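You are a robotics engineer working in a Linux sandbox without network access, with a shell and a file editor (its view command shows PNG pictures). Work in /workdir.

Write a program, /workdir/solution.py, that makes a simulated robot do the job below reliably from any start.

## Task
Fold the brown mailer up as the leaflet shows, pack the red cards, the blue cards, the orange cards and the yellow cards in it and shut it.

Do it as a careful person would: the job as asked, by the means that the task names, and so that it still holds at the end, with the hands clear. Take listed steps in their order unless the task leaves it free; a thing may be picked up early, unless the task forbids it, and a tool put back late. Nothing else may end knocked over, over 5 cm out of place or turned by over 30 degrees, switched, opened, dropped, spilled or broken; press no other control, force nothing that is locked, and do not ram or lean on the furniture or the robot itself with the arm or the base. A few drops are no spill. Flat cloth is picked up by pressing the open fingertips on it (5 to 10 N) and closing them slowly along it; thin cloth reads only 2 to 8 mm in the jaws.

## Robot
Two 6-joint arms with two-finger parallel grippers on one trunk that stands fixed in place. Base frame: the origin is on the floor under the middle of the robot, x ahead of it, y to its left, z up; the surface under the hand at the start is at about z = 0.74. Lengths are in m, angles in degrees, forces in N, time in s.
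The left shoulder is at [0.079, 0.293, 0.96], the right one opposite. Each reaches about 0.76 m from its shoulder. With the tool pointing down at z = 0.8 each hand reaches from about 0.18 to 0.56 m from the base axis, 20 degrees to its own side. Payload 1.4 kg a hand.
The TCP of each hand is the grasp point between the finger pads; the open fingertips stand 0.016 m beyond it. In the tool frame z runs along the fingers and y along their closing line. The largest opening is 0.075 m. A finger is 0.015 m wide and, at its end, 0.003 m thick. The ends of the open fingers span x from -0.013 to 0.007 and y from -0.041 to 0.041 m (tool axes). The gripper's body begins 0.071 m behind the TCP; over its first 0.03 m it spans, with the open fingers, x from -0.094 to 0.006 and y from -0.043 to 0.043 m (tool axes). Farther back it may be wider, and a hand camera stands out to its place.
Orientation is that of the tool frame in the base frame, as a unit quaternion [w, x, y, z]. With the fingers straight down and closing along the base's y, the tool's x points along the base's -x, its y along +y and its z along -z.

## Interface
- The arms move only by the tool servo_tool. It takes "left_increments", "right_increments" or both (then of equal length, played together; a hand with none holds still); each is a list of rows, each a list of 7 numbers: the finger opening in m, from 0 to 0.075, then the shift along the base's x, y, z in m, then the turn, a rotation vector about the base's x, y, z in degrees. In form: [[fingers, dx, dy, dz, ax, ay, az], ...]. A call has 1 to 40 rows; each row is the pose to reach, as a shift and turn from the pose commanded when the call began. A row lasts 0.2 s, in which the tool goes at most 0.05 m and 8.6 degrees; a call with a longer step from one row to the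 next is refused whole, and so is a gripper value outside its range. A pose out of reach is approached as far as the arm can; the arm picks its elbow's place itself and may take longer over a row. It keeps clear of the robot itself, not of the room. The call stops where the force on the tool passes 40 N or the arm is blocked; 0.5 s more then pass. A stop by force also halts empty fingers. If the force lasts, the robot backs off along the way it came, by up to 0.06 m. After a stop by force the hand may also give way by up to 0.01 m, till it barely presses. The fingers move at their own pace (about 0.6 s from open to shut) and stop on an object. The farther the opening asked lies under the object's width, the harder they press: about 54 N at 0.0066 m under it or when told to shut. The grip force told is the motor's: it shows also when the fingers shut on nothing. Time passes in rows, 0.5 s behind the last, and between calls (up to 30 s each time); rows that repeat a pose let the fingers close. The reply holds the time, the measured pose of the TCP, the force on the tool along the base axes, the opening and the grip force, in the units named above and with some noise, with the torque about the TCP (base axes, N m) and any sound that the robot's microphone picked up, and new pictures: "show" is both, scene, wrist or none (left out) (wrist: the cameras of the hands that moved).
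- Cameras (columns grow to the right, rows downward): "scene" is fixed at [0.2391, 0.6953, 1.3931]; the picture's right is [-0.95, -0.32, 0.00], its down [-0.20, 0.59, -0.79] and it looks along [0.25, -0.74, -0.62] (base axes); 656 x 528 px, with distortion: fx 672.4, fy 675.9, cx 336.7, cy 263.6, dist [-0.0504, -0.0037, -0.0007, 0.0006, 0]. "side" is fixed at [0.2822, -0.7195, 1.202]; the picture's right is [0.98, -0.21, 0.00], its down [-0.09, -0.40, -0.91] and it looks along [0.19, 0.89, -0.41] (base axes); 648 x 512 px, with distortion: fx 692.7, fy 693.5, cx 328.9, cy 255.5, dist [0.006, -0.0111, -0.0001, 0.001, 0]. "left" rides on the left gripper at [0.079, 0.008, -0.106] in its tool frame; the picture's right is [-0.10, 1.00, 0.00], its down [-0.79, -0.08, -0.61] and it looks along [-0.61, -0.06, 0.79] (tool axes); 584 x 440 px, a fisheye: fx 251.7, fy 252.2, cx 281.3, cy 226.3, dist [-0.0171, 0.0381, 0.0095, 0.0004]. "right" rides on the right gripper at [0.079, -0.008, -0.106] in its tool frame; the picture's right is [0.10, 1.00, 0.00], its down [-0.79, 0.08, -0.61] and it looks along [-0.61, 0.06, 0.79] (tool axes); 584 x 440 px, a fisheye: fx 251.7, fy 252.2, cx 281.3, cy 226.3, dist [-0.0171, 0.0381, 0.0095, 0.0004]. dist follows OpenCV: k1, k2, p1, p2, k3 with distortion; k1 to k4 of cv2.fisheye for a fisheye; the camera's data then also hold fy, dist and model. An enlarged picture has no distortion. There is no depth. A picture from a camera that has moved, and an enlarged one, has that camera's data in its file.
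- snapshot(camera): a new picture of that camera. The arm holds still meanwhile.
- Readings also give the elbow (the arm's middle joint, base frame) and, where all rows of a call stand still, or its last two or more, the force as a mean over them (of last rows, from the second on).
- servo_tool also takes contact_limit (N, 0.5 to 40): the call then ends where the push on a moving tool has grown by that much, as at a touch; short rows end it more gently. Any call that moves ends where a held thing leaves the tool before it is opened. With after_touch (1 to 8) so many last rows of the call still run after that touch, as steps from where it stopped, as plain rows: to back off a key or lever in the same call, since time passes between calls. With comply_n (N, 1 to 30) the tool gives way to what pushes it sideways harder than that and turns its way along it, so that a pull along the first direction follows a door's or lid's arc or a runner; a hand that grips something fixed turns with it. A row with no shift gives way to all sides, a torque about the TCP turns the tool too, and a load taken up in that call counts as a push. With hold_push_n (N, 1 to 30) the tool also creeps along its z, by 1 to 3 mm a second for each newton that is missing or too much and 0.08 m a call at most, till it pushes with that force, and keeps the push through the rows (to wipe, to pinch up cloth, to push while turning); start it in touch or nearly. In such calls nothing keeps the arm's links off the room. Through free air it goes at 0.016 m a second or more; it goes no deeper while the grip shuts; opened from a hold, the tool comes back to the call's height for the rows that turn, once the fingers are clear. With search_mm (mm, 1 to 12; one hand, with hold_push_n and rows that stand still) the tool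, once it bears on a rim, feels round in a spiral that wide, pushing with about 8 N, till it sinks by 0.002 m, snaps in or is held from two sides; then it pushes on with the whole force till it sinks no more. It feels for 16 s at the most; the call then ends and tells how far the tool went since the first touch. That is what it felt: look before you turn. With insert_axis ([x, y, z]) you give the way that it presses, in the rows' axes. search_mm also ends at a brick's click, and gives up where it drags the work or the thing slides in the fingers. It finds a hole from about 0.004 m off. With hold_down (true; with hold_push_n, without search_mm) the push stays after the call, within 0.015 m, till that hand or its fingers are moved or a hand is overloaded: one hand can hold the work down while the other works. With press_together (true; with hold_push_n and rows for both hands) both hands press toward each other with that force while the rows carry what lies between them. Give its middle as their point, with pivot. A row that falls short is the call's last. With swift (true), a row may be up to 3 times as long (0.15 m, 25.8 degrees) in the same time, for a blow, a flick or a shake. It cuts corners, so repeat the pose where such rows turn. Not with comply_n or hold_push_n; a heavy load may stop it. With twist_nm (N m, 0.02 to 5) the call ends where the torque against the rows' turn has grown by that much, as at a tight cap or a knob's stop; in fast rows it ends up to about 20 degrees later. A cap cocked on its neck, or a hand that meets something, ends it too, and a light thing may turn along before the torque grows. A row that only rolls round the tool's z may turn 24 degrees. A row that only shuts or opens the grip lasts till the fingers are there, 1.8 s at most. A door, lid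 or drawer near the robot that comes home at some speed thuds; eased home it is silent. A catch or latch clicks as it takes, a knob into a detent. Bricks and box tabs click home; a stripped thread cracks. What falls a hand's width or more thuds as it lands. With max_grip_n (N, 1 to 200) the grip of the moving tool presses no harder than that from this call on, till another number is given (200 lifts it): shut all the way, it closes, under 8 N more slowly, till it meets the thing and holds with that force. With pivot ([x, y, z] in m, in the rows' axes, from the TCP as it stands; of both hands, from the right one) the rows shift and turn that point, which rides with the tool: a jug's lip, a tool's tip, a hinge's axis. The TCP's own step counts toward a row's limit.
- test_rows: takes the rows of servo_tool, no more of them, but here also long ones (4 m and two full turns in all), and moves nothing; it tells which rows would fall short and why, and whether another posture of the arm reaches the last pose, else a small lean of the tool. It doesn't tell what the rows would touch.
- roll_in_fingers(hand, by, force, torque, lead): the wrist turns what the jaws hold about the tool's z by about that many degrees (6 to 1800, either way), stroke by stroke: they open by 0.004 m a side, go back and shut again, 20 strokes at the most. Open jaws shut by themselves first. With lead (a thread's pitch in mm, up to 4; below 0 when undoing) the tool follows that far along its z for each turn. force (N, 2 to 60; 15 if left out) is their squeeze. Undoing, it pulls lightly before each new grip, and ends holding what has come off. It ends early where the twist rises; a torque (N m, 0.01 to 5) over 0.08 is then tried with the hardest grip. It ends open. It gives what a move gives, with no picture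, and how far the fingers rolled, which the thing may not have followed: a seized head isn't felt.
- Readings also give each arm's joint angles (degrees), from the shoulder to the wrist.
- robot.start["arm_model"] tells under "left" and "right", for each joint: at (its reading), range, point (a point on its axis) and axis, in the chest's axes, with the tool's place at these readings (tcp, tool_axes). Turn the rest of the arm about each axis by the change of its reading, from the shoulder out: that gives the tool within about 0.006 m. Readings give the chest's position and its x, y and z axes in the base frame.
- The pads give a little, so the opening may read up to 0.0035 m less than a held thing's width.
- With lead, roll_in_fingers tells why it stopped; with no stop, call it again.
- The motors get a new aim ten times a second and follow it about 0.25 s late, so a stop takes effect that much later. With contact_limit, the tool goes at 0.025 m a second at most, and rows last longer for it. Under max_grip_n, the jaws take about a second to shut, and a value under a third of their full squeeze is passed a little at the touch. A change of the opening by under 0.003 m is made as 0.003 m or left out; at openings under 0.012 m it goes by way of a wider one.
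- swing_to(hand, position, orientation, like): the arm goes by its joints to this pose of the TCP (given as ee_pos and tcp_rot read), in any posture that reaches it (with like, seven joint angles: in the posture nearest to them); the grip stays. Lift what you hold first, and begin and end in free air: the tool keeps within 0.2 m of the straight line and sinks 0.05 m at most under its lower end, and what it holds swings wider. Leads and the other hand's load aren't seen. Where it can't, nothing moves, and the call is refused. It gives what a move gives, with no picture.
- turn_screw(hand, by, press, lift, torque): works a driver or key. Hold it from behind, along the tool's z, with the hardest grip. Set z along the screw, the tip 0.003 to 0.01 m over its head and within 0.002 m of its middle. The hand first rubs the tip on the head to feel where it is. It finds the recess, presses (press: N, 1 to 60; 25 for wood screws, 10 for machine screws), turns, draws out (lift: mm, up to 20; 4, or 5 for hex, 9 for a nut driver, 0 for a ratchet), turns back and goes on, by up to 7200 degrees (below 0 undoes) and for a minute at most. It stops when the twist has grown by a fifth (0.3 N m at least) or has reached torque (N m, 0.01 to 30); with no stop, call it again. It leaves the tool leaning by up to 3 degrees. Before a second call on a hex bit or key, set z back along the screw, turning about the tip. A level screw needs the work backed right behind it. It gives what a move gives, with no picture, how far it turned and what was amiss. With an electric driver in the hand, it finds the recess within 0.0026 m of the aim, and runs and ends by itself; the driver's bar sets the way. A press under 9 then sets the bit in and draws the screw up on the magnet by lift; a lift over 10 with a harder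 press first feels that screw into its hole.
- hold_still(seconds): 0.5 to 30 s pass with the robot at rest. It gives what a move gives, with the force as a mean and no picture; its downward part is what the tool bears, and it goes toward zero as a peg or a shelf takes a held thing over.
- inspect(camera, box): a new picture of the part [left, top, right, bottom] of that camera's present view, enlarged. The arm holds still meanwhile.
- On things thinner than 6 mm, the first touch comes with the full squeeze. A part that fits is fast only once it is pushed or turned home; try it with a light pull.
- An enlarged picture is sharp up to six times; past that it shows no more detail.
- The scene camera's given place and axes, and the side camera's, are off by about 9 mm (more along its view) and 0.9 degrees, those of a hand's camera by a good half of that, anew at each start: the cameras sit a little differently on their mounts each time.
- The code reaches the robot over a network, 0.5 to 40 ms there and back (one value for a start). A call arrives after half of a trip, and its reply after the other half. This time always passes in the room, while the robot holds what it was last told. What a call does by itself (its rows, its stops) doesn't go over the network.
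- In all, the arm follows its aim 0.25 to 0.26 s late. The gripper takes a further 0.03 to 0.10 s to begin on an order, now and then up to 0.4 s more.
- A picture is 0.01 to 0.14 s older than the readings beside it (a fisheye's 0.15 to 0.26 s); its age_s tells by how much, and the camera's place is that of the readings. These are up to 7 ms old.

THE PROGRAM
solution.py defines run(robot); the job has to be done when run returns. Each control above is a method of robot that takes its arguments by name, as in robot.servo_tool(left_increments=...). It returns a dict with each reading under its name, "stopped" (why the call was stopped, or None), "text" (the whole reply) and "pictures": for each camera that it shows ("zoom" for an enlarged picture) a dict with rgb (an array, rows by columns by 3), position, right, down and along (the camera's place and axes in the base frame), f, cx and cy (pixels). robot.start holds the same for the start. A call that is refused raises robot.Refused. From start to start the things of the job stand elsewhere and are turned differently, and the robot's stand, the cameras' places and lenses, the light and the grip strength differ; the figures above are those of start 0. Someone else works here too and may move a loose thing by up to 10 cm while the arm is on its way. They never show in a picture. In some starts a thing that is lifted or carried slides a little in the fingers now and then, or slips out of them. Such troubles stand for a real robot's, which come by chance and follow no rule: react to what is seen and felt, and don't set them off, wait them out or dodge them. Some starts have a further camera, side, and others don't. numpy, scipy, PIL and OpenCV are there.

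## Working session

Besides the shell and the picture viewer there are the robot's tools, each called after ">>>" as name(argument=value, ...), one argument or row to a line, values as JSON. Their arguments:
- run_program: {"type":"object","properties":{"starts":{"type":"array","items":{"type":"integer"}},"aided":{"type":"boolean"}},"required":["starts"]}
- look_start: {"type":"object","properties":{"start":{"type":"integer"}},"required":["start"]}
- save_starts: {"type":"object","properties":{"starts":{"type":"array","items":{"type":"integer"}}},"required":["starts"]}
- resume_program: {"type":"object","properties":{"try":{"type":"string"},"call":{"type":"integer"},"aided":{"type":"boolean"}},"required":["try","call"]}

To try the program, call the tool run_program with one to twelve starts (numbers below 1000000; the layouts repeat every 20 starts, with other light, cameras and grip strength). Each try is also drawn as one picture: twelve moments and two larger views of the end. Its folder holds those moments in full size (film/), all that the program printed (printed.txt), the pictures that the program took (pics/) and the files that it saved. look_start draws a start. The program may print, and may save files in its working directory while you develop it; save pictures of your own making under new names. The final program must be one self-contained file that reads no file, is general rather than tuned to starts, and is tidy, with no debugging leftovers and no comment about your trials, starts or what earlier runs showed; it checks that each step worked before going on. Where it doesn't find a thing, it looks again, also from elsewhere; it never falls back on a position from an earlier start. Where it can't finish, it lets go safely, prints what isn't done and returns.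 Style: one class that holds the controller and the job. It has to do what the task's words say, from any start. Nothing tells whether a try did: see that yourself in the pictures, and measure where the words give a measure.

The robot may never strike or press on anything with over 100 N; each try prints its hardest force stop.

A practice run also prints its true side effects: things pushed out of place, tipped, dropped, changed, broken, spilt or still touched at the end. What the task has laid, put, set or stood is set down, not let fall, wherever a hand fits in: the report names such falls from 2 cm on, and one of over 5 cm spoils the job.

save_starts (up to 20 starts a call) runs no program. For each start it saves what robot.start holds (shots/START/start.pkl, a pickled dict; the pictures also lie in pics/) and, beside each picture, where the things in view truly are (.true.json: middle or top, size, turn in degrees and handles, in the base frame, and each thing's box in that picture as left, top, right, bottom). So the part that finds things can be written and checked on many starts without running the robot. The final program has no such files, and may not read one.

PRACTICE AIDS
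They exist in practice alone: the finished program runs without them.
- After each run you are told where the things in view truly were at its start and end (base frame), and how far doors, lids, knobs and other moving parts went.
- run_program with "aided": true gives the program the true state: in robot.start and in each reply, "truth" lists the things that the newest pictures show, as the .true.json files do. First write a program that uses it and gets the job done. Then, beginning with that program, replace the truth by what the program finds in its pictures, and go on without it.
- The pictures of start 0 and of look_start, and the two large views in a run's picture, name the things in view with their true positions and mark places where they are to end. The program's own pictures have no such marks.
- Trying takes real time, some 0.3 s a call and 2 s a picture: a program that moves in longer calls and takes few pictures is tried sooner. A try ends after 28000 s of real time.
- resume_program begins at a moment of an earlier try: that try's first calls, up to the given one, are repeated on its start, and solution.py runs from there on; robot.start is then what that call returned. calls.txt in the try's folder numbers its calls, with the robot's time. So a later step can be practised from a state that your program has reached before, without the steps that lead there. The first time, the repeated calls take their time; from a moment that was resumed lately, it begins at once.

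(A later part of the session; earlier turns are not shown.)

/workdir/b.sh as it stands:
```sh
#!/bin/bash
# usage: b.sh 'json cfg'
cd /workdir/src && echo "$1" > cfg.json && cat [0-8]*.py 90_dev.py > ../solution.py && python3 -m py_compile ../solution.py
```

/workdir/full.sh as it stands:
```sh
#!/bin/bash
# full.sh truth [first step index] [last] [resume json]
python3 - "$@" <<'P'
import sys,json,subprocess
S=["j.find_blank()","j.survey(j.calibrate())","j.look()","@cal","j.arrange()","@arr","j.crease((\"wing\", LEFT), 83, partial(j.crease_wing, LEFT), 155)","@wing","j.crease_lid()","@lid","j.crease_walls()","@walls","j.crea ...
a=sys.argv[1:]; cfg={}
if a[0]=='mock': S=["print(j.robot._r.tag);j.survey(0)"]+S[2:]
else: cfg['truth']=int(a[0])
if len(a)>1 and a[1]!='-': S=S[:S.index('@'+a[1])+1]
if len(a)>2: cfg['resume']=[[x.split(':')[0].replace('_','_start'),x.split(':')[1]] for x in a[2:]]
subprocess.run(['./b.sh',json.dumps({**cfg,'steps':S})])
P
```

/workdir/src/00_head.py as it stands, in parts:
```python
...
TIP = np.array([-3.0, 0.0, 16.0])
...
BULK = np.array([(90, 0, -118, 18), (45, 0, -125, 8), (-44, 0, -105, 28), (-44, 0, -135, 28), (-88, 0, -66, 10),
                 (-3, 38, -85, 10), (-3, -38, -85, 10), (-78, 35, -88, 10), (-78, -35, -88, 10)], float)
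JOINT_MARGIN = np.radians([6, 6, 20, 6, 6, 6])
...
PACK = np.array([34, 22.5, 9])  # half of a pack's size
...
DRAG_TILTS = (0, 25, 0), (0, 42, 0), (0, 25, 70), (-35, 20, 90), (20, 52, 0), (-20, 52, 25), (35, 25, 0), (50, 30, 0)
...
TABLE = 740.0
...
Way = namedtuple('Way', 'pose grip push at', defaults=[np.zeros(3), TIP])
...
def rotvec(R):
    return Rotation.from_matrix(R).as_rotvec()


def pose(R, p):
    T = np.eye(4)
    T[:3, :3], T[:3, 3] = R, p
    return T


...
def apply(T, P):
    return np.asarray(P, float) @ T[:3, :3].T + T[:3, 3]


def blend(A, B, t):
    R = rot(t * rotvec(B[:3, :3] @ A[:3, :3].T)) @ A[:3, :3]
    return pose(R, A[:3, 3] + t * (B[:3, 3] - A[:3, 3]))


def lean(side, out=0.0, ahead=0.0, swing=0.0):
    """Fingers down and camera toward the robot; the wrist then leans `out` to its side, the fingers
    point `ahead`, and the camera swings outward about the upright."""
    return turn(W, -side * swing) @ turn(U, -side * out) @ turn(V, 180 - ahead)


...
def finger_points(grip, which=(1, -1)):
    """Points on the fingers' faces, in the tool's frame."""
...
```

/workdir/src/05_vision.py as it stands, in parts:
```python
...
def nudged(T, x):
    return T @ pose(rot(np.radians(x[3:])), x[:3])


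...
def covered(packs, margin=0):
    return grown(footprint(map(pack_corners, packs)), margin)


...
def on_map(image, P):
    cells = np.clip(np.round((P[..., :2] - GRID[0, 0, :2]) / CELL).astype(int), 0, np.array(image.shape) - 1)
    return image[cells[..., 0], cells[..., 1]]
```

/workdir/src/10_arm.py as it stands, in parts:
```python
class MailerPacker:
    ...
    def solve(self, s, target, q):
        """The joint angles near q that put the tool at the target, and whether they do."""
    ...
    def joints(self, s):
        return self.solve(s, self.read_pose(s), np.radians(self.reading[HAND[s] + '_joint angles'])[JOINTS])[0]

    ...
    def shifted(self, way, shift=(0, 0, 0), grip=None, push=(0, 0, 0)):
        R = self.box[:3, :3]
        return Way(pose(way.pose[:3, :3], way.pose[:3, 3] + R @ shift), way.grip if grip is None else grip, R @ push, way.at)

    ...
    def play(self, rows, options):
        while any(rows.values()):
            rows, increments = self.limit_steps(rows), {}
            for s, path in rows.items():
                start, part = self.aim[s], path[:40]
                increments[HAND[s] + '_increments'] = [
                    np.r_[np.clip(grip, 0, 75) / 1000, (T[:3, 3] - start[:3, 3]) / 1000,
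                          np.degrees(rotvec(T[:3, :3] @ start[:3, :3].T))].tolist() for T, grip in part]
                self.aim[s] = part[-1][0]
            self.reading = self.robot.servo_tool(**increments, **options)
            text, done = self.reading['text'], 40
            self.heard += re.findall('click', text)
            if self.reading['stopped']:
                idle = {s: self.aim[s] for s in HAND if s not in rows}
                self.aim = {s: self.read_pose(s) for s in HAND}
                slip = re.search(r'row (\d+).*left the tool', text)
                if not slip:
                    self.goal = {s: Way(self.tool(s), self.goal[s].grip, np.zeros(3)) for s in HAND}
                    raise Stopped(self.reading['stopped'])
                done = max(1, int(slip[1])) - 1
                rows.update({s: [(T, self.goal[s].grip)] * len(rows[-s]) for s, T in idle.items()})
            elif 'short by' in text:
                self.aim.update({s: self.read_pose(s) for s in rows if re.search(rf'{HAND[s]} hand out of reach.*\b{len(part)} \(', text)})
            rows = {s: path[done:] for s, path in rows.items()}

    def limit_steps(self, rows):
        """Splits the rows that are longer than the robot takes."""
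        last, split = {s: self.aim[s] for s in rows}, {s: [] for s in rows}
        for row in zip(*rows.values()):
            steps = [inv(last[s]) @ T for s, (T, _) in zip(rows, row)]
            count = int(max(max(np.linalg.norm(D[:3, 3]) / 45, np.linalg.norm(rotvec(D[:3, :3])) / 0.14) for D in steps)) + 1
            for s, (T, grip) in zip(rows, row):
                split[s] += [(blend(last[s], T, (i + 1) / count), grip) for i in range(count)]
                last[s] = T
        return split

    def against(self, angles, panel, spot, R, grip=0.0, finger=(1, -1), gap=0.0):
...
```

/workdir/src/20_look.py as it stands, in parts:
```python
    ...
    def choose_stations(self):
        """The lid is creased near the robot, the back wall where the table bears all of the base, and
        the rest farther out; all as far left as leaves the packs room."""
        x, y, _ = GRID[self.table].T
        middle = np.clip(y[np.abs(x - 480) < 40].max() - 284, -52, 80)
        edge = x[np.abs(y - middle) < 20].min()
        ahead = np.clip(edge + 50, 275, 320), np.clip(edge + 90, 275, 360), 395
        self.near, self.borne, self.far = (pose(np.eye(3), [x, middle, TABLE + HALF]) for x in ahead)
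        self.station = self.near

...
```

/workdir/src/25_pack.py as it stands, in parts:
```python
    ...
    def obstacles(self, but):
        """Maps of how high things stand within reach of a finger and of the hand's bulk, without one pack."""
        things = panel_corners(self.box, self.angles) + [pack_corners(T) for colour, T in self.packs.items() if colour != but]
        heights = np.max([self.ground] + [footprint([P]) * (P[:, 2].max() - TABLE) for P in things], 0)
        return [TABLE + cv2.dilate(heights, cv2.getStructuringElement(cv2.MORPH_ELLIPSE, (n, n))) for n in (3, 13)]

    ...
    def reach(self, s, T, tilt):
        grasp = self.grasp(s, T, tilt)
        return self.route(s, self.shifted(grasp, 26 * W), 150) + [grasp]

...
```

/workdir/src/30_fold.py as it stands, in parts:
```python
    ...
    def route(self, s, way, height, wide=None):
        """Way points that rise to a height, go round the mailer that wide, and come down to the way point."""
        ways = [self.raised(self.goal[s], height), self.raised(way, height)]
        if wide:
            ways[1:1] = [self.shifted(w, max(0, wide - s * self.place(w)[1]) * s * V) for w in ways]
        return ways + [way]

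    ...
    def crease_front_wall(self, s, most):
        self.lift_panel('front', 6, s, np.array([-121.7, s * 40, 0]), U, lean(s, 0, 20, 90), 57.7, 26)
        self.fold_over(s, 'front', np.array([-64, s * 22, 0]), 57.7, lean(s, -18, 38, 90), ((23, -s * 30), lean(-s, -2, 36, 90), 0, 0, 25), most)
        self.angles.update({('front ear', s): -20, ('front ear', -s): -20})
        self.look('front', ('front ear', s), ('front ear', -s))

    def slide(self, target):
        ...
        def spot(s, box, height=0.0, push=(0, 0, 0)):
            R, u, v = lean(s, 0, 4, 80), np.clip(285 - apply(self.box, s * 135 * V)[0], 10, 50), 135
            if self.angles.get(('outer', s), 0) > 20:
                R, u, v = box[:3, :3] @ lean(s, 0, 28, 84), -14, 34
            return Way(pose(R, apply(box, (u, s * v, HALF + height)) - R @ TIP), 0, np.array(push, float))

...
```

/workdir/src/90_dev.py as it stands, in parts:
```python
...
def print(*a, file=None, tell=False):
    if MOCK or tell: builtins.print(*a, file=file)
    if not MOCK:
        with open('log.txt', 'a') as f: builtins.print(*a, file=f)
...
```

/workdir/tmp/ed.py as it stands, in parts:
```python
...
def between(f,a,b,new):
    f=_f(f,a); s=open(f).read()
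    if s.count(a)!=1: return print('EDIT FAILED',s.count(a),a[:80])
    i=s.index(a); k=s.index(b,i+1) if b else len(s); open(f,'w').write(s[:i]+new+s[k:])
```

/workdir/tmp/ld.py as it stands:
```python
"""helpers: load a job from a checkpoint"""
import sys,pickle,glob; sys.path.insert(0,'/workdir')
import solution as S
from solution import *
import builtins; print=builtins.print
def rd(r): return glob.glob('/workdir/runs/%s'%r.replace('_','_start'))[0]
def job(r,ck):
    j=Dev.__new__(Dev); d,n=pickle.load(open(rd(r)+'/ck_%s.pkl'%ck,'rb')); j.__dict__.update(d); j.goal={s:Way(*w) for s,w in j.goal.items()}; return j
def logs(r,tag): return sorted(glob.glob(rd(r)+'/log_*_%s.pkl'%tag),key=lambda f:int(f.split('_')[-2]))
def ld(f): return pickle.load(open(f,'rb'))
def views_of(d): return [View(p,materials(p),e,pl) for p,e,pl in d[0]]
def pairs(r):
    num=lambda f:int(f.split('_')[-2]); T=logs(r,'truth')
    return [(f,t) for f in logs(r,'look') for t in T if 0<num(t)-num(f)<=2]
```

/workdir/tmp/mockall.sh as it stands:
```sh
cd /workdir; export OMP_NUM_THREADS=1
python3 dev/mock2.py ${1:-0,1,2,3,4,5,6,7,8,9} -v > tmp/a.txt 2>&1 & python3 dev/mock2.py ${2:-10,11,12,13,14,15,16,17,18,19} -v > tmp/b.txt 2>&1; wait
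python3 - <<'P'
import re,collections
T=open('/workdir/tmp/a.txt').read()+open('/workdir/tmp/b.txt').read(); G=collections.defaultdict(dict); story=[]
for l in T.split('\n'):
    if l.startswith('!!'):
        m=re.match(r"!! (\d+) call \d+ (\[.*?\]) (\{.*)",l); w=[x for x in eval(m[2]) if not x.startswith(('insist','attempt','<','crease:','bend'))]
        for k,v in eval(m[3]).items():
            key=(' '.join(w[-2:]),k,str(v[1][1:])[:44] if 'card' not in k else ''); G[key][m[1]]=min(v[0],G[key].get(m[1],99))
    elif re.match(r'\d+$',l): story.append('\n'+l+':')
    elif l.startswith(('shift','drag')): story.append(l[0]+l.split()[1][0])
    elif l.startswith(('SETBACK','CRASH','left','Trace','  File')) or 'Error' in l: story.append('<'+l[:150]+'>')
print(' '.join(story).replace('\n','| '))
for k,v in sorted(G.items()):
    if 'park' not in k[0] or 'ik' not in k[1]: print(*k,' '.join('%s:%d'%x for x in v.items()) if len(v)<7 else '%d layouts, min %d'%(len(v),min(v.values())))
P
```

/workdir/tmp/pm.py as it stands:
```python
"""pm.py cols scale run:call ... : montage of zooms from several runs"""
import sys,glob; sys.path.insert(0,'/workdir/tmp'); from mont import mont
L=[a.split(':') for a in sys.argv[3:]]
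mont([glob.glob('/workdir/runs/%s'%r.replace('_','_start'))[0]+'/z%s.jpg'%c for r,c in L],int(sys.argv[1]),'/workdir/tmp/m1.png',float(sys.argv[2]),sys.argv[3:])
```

View /workdir/tmp/m1.png

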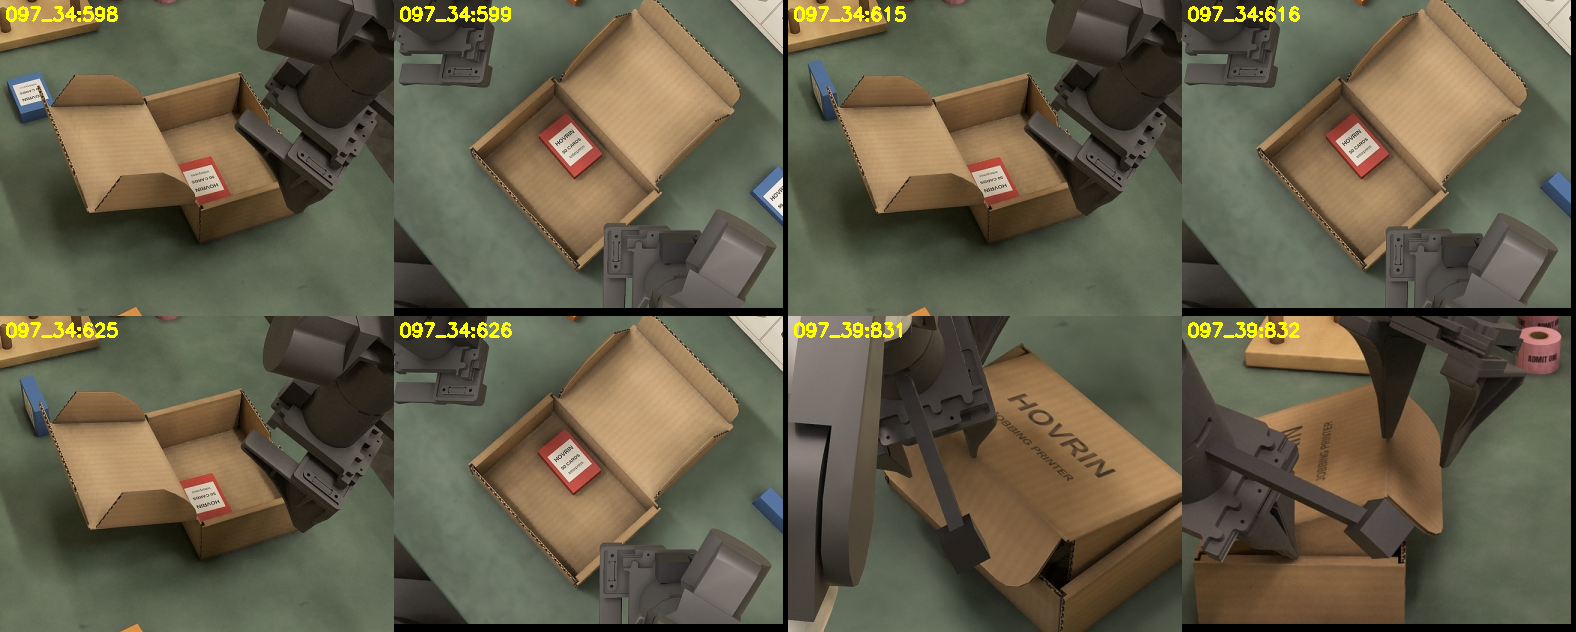

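View /workdir/tmp/m2.png

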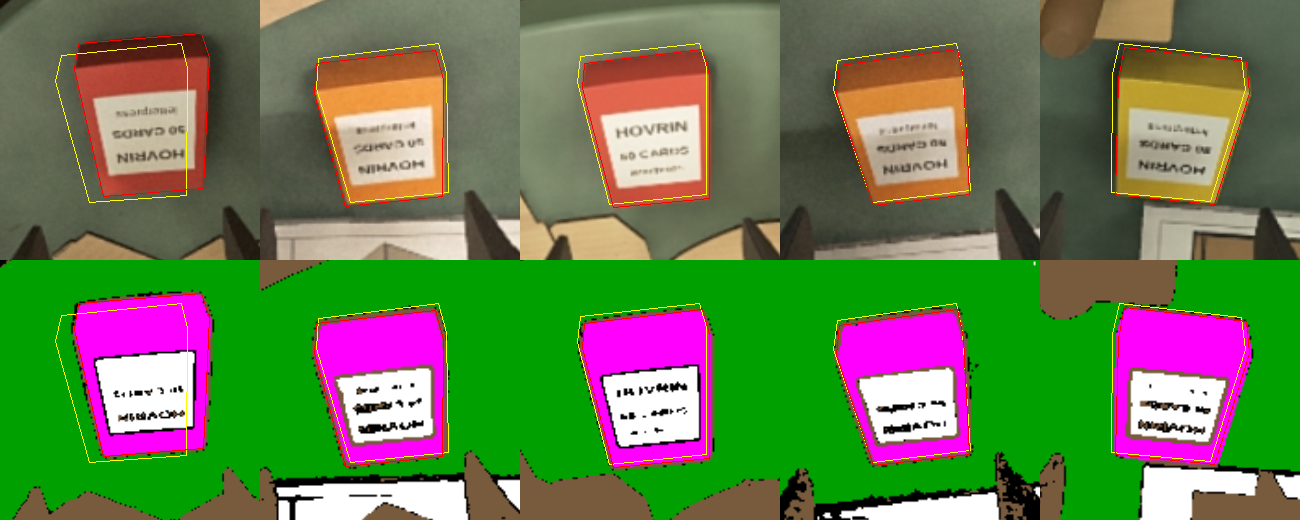

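```bash
cd /workdir && cat > tmp/why.py <<'P'
import sys; sys.path.insert(0,'/workdir/tmp')
from ld import *
def why(self,s,ways,obstacles):
    poses=[blend(a.pose,b.pose,t) for a,b in zip([self.goal[s]]+ways,ways) for t in (1/3,2/3,1)]
    fingers=finger_points(ways[-1].grip)[::3]; out=[]
    for i,T in enumerate(poses):
        F,B=apply(T,fingers),apply(T,BULK[:,:3])
        if (F[:,2]<on_map(obstacles[0],F)).any(): out.append(('F',i))
        d=B[:,2]-BULK[:,3]-on_map(obstacles[1],B)-5
        if (d<0).any(): out.append(('B%d'%d.argmin(),i,int(d.min()),B[d.argmin()].round().tolist()))
    q,(low,high)=self.joints(s),self.arm[s]['range'].T
    for i,T in enumerate(poses):
        q,reached=self.solve(s,T,q); m=np.minimum(q-low,high-q)-JOINT_MARGIN
        if not reached or (m<0).any(): out.append(('j%d'%m.argmin(),i,int(np.degrees(m.min())),reached))
    return out[:3]
if __name__=='__main__':
  ims=[]
  for r in ('097_38','097_39'):
    j=job(r,'side2'); T=j.packs['red']; ob=j.obstacles('red'); print(r,T[:2,3],np.degrees(rotvec(T[:3,:3])[2]),j.box[:2,3]); s=1
    for tilt in (22,30,10):
        for held in (T,nudged(T,180*np.r_[0,0,0,W])): print(tilt,why(j,s,j.reach(s,held,tilt),ob))
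    for tilt in DRAG_TILTS:
        R=lean(s,*tilt); on=Way(pose(R,apply(T,PACK[2]*W)-R@TIP),0,np.zeros(3)); print(tilt,why(j,s,j.route(s,j.shifted(on,10*W),150),ob))
    im=cv2.cvtColor(np.uint8(np.clip(ob[0]-TABLE,0,200)*1.2),cv2.COLOR_GRAY2BGR); im[j.table&(ob[0]==TABLE)]=(40,120,40); im[covered([T])]=(0,0,255); ims.append(cv2.resize(im[::-1,::-1],None,fx=2,fy=2,interpolation=0))
  cv2.imwrite('/workdir/tmp/m1.png',np.hstack(ims)); print(np.degrees(j.arm[1]['range']))
P
python3 tmp/why.py
```

```text
097_38 [561.4 103.8] 179.9951013609658 [399.5 -50.5]
22 [('F', 7), ('F', 8), ('F', 9)]
22 [('F', 7), ('F', 8), ('B6', 8, -24, [526.0, 66.0, 866.0])]
30 [('F', 7), ('B5', 7, -2, [586.0, 64.0, 900.0]), ('F', 8)]
30 [('F', 7), ('F', 8), ('B6', 8, -30, [514.0, 66.0, 860.0])]
10 [('F', 7), ('F', 8), ('B5', 8, -30, [578.0, 66.0, 872.0])]
10 [('F', 7), ('F', 8), ('B6', 8, -18, [545.0, 66.0, 872.0])]
(0, 25, 0) [('B6', 8, -30, [519.0, 66.0, 860.0])]
(0, 42, 0) [('B6', 7, -6, [475.0, 64.0, 884.0]), ('B6', 8, -47, [494.0, 66.0, 843.0])]
(0, 25, 70) [('F', 8), ('B4', 8, -23, [576.0, 64.0, 878.0])]
(-35, 20, 90) [('F', 8), ('B4', 8, -35, [501.0, 52.0, 855.0])]
(20, 52, 0) []
(-20, 52, 25) [('F', 8), ('B8', 8, -18, [497.0, 51.0, 872.0])]
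(35, 25, 0) []
(50, 30, 0) []
097_39 [557.3 191.5] -0.2181866634791884 [400.8  39.8]
22 [('B6', 8, -23, [522.0, 154.0, 866.0]), ('B6', 9, -32, [522.0, 154.0, 857.0]), ('B6', 10, -40, [522.0, 154.0, 849.0])]
22 [('F', 7), ('B5', 8, -34, [593.0, 153.0, 866.0]), ('B5', 9, -43, [593.0, 153.0, 857.0])]
30 [('B6', 8, -29, [510.0, 154.0, 860.0]), ('B6', 9, -37, [510.0, 154.0, 852.0]), ('B6', 10, -46, [510.0, 154.0, 843.0])]
30 [('F', 7), ('B5', 7, -1, [582.0, 152.0, 900.0]), ('B7', 10, -6, [541.0, 157.0, 883.0])]
10 [('B6', 8, -17, [541.0, 154.0, 872.0]), ('B6', 9, -26, [541.0, 154.0, 863.0]), ('B6', 10, -35, [541.0, 154.0, 854.0])]
10 [('B5', 8, -29, [574.0, 153.0, 872.0]), ('B5', 9, -38, [574.0, 153.0, 863.0]), ('B5', 10, -46, [574.0, 153.0, 854.0])]
(0, 25, 0) [('B6', 8, -29, [515.0, 153.0, 860.0])]
(0, 42, 0) [('B6', 7, -5, [472.0, 153.0, 884.0]), ('B6', 8, -46, [490.0, 153.0, 843.0])]
(0, 25, 70) [('F', 8), ('B4', 8, -22, [572.0, 152.0, 878.0])]
(-35, 20, 90) [('F', 8), ('B4', 8, -34, [496.0, 140.0, 855.0])]
(20, 52, 0) []
(-20, 52, 25) [('B8', 8, -17, [493.0, 139.0, 872.0])]
(35, 25, 0) []
(50, 30, 0) []
[[-148.  173.]
 [ -88.  118.]
 [   2.  175.]
 [ -88.   88.]
 [   2.  178.]
 [-118.  118.]]
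```

View /workdir/tmp/m1.png

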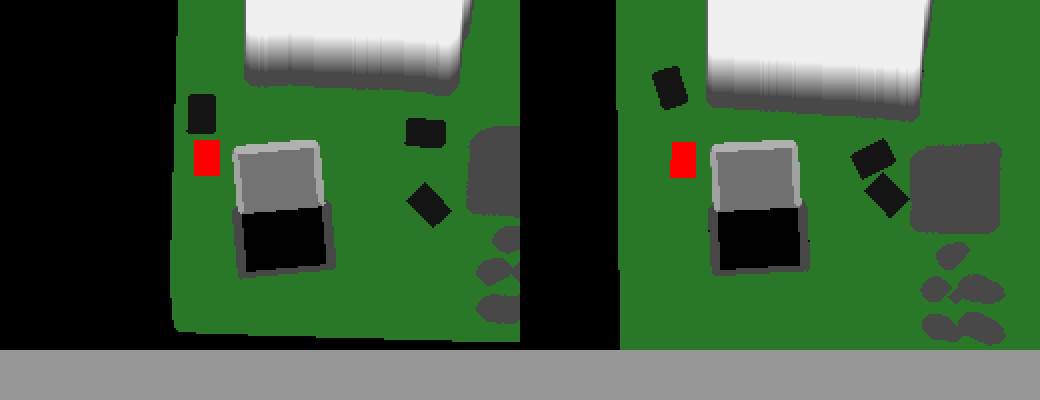

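```bash
cd /workdir && python3 tmp/pm.py 3 0.8 097_39:804 097_39:805 097_39:812 097_39:862 097_39:897 097_39:898; sed -n '812,832p' runs/097_start39/calls.txt | awk '{printf "%s:%s ",$1,$2}'; echo; for k in 34 40 41 43 44 45 47; do grep -h -B2 -m1 "bent in" runs/097_start$k/log.txt | cut -c1-120 | tr '\n' ' '; echo; done
```

```text
812:1351.5 813:1354.3 814:1355.6 815:1357.8 816:1358.7 817:1359.5 818:1360.2 819:1361.6 820:1362.4 821:1363.1 822:1363.8 823:1364.8 824:1365.5 825:1366.2 826:1367.0 827:1367.9 828:1368.6 829:1369.4 830:1370.1 831:1370.1 832:1370.2 
#823 look 0.45 at [398.   2.] -22 err [0.  0.9] -0.9 flap 114 lid 31(+1) {lid flap} [-3.1 -1.1 -0.4] [ 3.6  0.6 -2.8] #834 t1393 bent in: flap 99 lid 61 off [-0.  -0.8] 1.0 tilt 0 
#818 look 0.42 at [396.  45.] -22 err [-0.1  0.6] -0.4 flap 67 lid 24(+1) {lid flap} [-2.   0.5 -0.2] [ 3.5 -0.1 -2.6] #829 t1352 bent in: flap 103 lid 59 off [-0.1 -0.7] 0.2 tilt 0 
#797 look 0.45 at [397.  -7.] -21 err [-0.   0.1] -0.2 flap 59 lid 26(+0) {lid flap} [-3.2 -4.1 -1.9] [ 3.4  0.8 -3.3] #807 t1352 bent in: flap 104 lid 61 off [ 0.2 -0. ] 0.3 tilt 0 
#750 look 0.39 at [397. -49.] -22 err [0.4 2.1] -0.0 flap 56 lid 27(+0) {lid flap} [-2.4 -3.  -0.9] [ 4.1  0.9 -2.6] #761 t1311 bent in: flap 106 lid 61 off [-0.1 -2.3] 0.3 tilt 0 
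#803 look 0.37 at [399.  10.] -20 err [-0.3  0.2] 0.0 flap 58 lid 32(+1) {lid flap} [ 0.3 -6.1 -2.9] [ 4.3  0.7 -2.9] #819 t1364 bent in: flap 109 lid 63 off [ 0.2 -0.4] -0.1 tilt 0 
#751 look 0.42 at [396.  -9.] -21 err [-1.3  1. ] 0.4 flap 66 lid 34(+1) {lid flap} [-2.9 -4.8 -2.6] [ 3.7  0.9 -3.3] #761 t1246 bent in: flap 102 lid 62 off [ 1.3 -1.2] -0.4 tilt 0 
#731 look 0.54 at [397. -21.] -21 err [-0.2  1.5] -0.1 flap 58 lid 24(+1) {lid flap} [-1.1  0.3  0.2] [ 3.6  0.3 -2.4] #741 t1236 bent in: flap 103 lid 60 off [ 0.3 -1.4] 0.1 tilt 0 
```

View /workdir/tmp/m1.png

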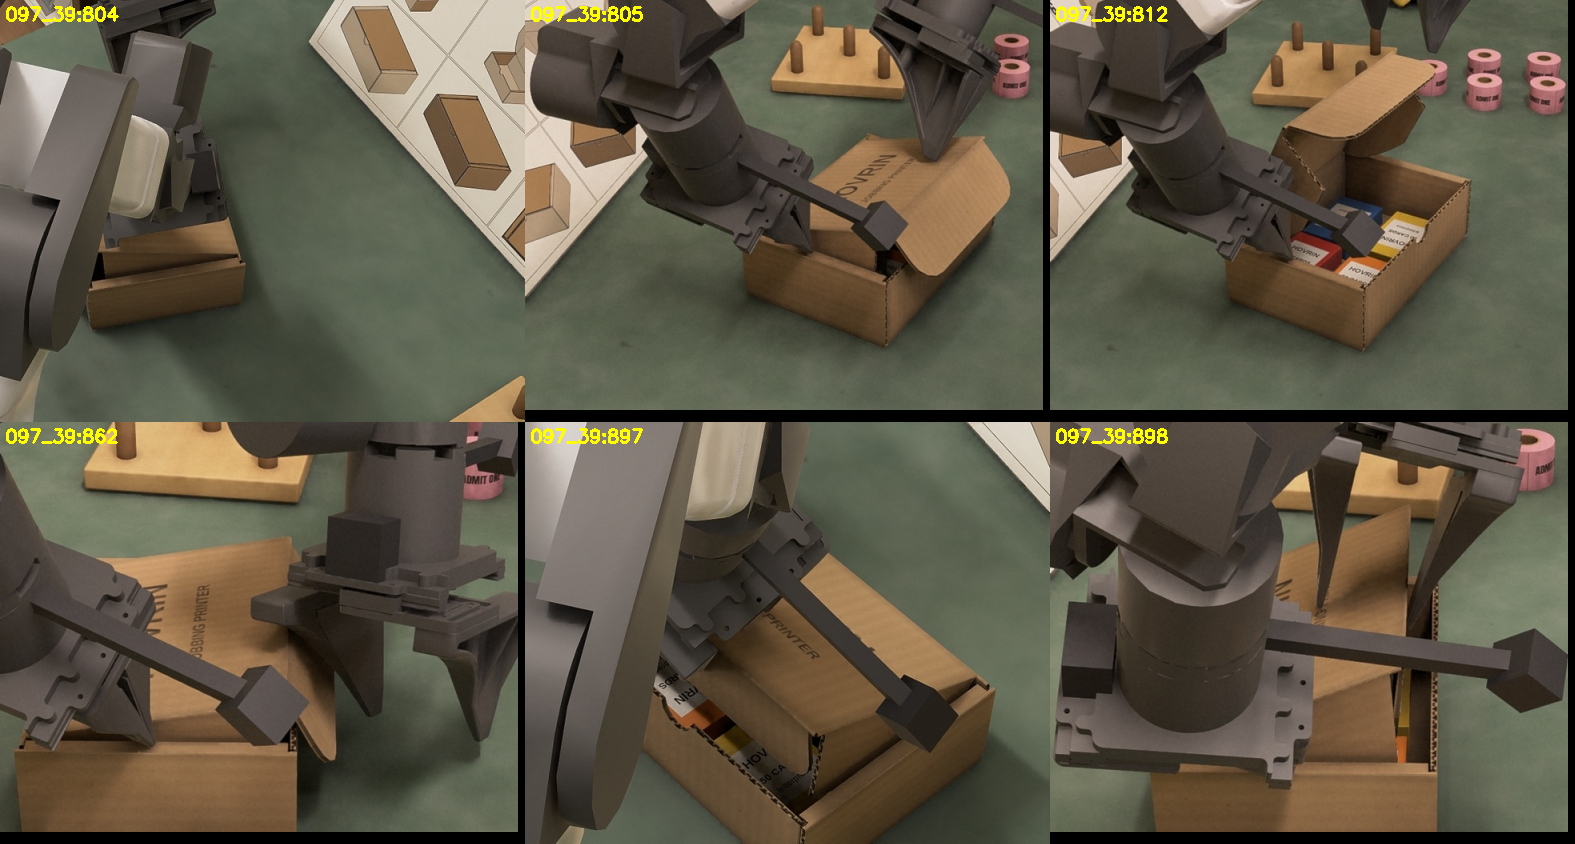

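```bash
cd /workdir && cp -r src /tmp/src_097 && python3 - <<'P'
import sys; sys.path.insert(0,'tmp'); from ed import *
# gentle resume
sub('A',"""            rows = {s: path[done:] for s, path in rows.items()}

    def limit_steps(self, rows):
        \"\"\"Splits the rows that are longer than the robot takes.\"\"\"
""","""            rows, first = {s: path[done:] for s, path in rows.items()}, 45 if done == 40 else 8

    def limit_steps(self, rows, longest):
        \"\"\"Splits the rows that are longer than the robot takes, and the first into steps of that length.\"\"\"
""")
sub('A',"""        while any(rows.values()):
            rows, increments = self.limit_steps(rows), {}""","""        first = 45
        while any(rows.values()):
            rows, increments = self.limit_steps(rows, first), {}""")
sub('A',"np.linalg.norm(D[:3, 3]) / 45, np.linalg","np.linalg.norm(D[:3, 3]) / longest, np.linalg")
sub('A',"""                last[s] = T
        return split""","""                last[s] = T
            longest = 45
        return split""")
sub('F',"U, lean(s, 0, 20, 90), 57.7, 26)","U, lean(s, 0, 20, 90), 57.7, 26, 60)")
between('L',"        edge = x[np.abs(y - middle) < 20].min()","        self.near, self.borne","""        self.edge = x[np.abs(y - middle) < 20].min()
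        ahead = 275, np.clip(self.edge + 90, 275, 360), 395
""")
sub('F',"np.clip(285 - apply(self.box, s * 135 * V)[0], 10, 50)","np.clip(max(285, self.edge + 55) - min(apply(T, s * 135 * V)[0] for T in (self.box, target)), 10, 52)")
P
sed -n 1,200p dev/mock2.py | grep -n "AMP\|margin\|ik" | head; ./full.sh mock walls >/dev/null; bash tmp/mockall.sh 0,2,11 17,10,1 | grep "pinch\|slide\|SETB\|CRASH" | cut -c1-200
```

```text
81:                if am>9: note('AMP '+HAND[s],-am,('%d/%d'%(i,N),'j5' if abs(np.sin(m.q[s][4]))<.5 else 'j3'))
82:                if not ok or mg.min()<5: note('ik '+HAND[s],mg.min() if ok else -99,('%d/%d'%(i,N),'j%d'%(mg.argmin()+1)))
arrange:1521 slide:1176 AMP right ('j3',) 17:-87
arrange:1521 slide:1176 ik right ('j3',) 17:2
arrange:1521 slide:1177 AMP right ('j3',) 17:-128
arrange:1521 slide:1177 body right (4,) 1:27
arrange:1521 slide:1177 ik right ('j3',) 17:1
arrange:1521 slide:1179 AMP right ('j3',) 17:-189
arrange:1521 slide:1179 ik right ('j3',) 17:0
lift_panel:1150 pinch_up:1059 ik right ('j3',) 10:-99
lift_panel:1150 pinch_up:1061 body right (9,) 2:22 1:25
lift_panel:1150 pinch_up:1061 ik right ('j3',) 10:-97
lift_panel:1150 pinch_up:1062 ik right ('j3',) 10:-93
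lift_panel:1150 pinch_up:1065 AMP right ('j3',) 0:-21 11:-20 17:-36 10:-11795530059496454
lift_panel:1150 pinch_up:1065 ik right ('j3',) 10:-92
lift_panel:1150 pinch_up:1065 ik right ('j4',) 0:5 17:3
lift_panel:1150 pinch_up:1068 AMP right ('j3',) 0:-15 11:-17 17:-27 10:-15
lift_panel:1150 pinch_up:1068 ik right ('j3',) 10:-49
lift_panel:1150 pinch_up:1068 ik right ('j4',) 17:4
lift_panel:1150 pinch_up:1070 AMP right ('j3',) 0:-54 11:-18 17:-29 10:-17
lift_panel:1150 pinch_up:1070 ik right ('j3',) 10:-91
lift_panel:1150 pinch_up:1070 ik right ('j4',) 0:-20 2:-6 11:-13 17:-15 1:-9
pinch_up:1060 settle:588 ik right ('j3',) 10:-96
```

```bash
cd /workdir && grep "^FORCE\|^press" runs/097_start*/log.txt | grep -v start32 | sed 's/runs.097_start//; s/.log.txt//' | cut -c1-120; for k in 34 39 40 43 44 45 47; do grep -h "^inside" runs/097_start$k/log.txt | tail -1; done; for k in 22 29 30 33 35 36; do grep -h "^inside" runs/096_start$k/log.txt | tail -1; done; cat b.sh
```

```text
inside ('red', [36.0, 27.0], 0) ('blue', [34.0, -44.0], -1) ('orange', [-27.0, 41.0], 0) ('yellow', [-24.0, -38.0], -1)
inside ('red', [35.0, 38.0], -1) ('blue', [34.0, -35.0], 1) ('orange', [-26.0, 39.0], 0) ('yellow', [-26.0, -37.0], 1)
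inside ('red', [32.0, 35.0], 1) ('blue', [33.0, -37.0], -1) ('orange', [-27.0, 37.0], 1) ('yellow', [-26.0, -37.0], -1)
inside ('red', [33.0, 38.0], 1) ('blue', [32.0, -39.0], 0) ('orange', [-27.0, 39.0], -1) ('yellow', [-27.0, -38.0], 1)
inside ('red', [31.0, 38.0], 0) ('blue', [33.0, -42.0], 1) ('orange', [-28.0, 38.0], 1) ('yellow', [-29.0, -40.0], 0)
inside ('red', [34.0, 36.0], 0) ('blue', [33.0, -40.0], 1) ('orange', [-27.0, 39.0], 0) ('yellow', [-28.0, -39.0], 0)
inside ('red', [36.0, 38.0], 1) ('blue', [34.0, -39.0], 0) ('orange', [-26.0, 41.0], 1) ('yellow', [-25.0, -36.0], -1)
inside ('red', [31.0, 40.0], 1) ('blue', [34.0, -37.0], 0) ('orange', [-26.0, 41.0], 1) ('yellow', [-26.0, -41.0], -1)
inside ('red', [34.0, 38.0], 0) ('blue', [34.0, -41.0], -1) ('orange', [-26.0, 38.0], -1) ('yellow', [-26.0, -38.0], 0)
inside ('red', [35.0, 38.0], -1) ('blue', [37.0, -39.0], 1) ('orange', [-24.0, 39.0], 0) ('yellow', [-26.0, -38.0], 0)
inside ('red', [34.0, 36.0], -1) ('blue', [33.0, -38.0], 0) ('orange', [-26.0, 35.0], 1) ('yellow', [-27.0, -40.0], 0)
inside ('red', [33.0, 40.0], 0) ('blue', [33.0, -37.0], 0) ('orange', [-27.0, 36.0], 1) ('yellow', [-26.0, -36.0], 0)
inside ('red', [36.0, 37.0], 0) ('blue', [36.0, -38.0], -1) ('orange', [-26.0, 41.0], -1) ('yellow', [-25.0, -40.0], -1)
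#!/bin/bash
# usage: b.sh 'json cfg'
cd /workdir/src && echo "$1" > cfg.json && cat [0-8]*.py 90_dev.py > ../solution.py && python3 -m py_compile ../solution.py
```

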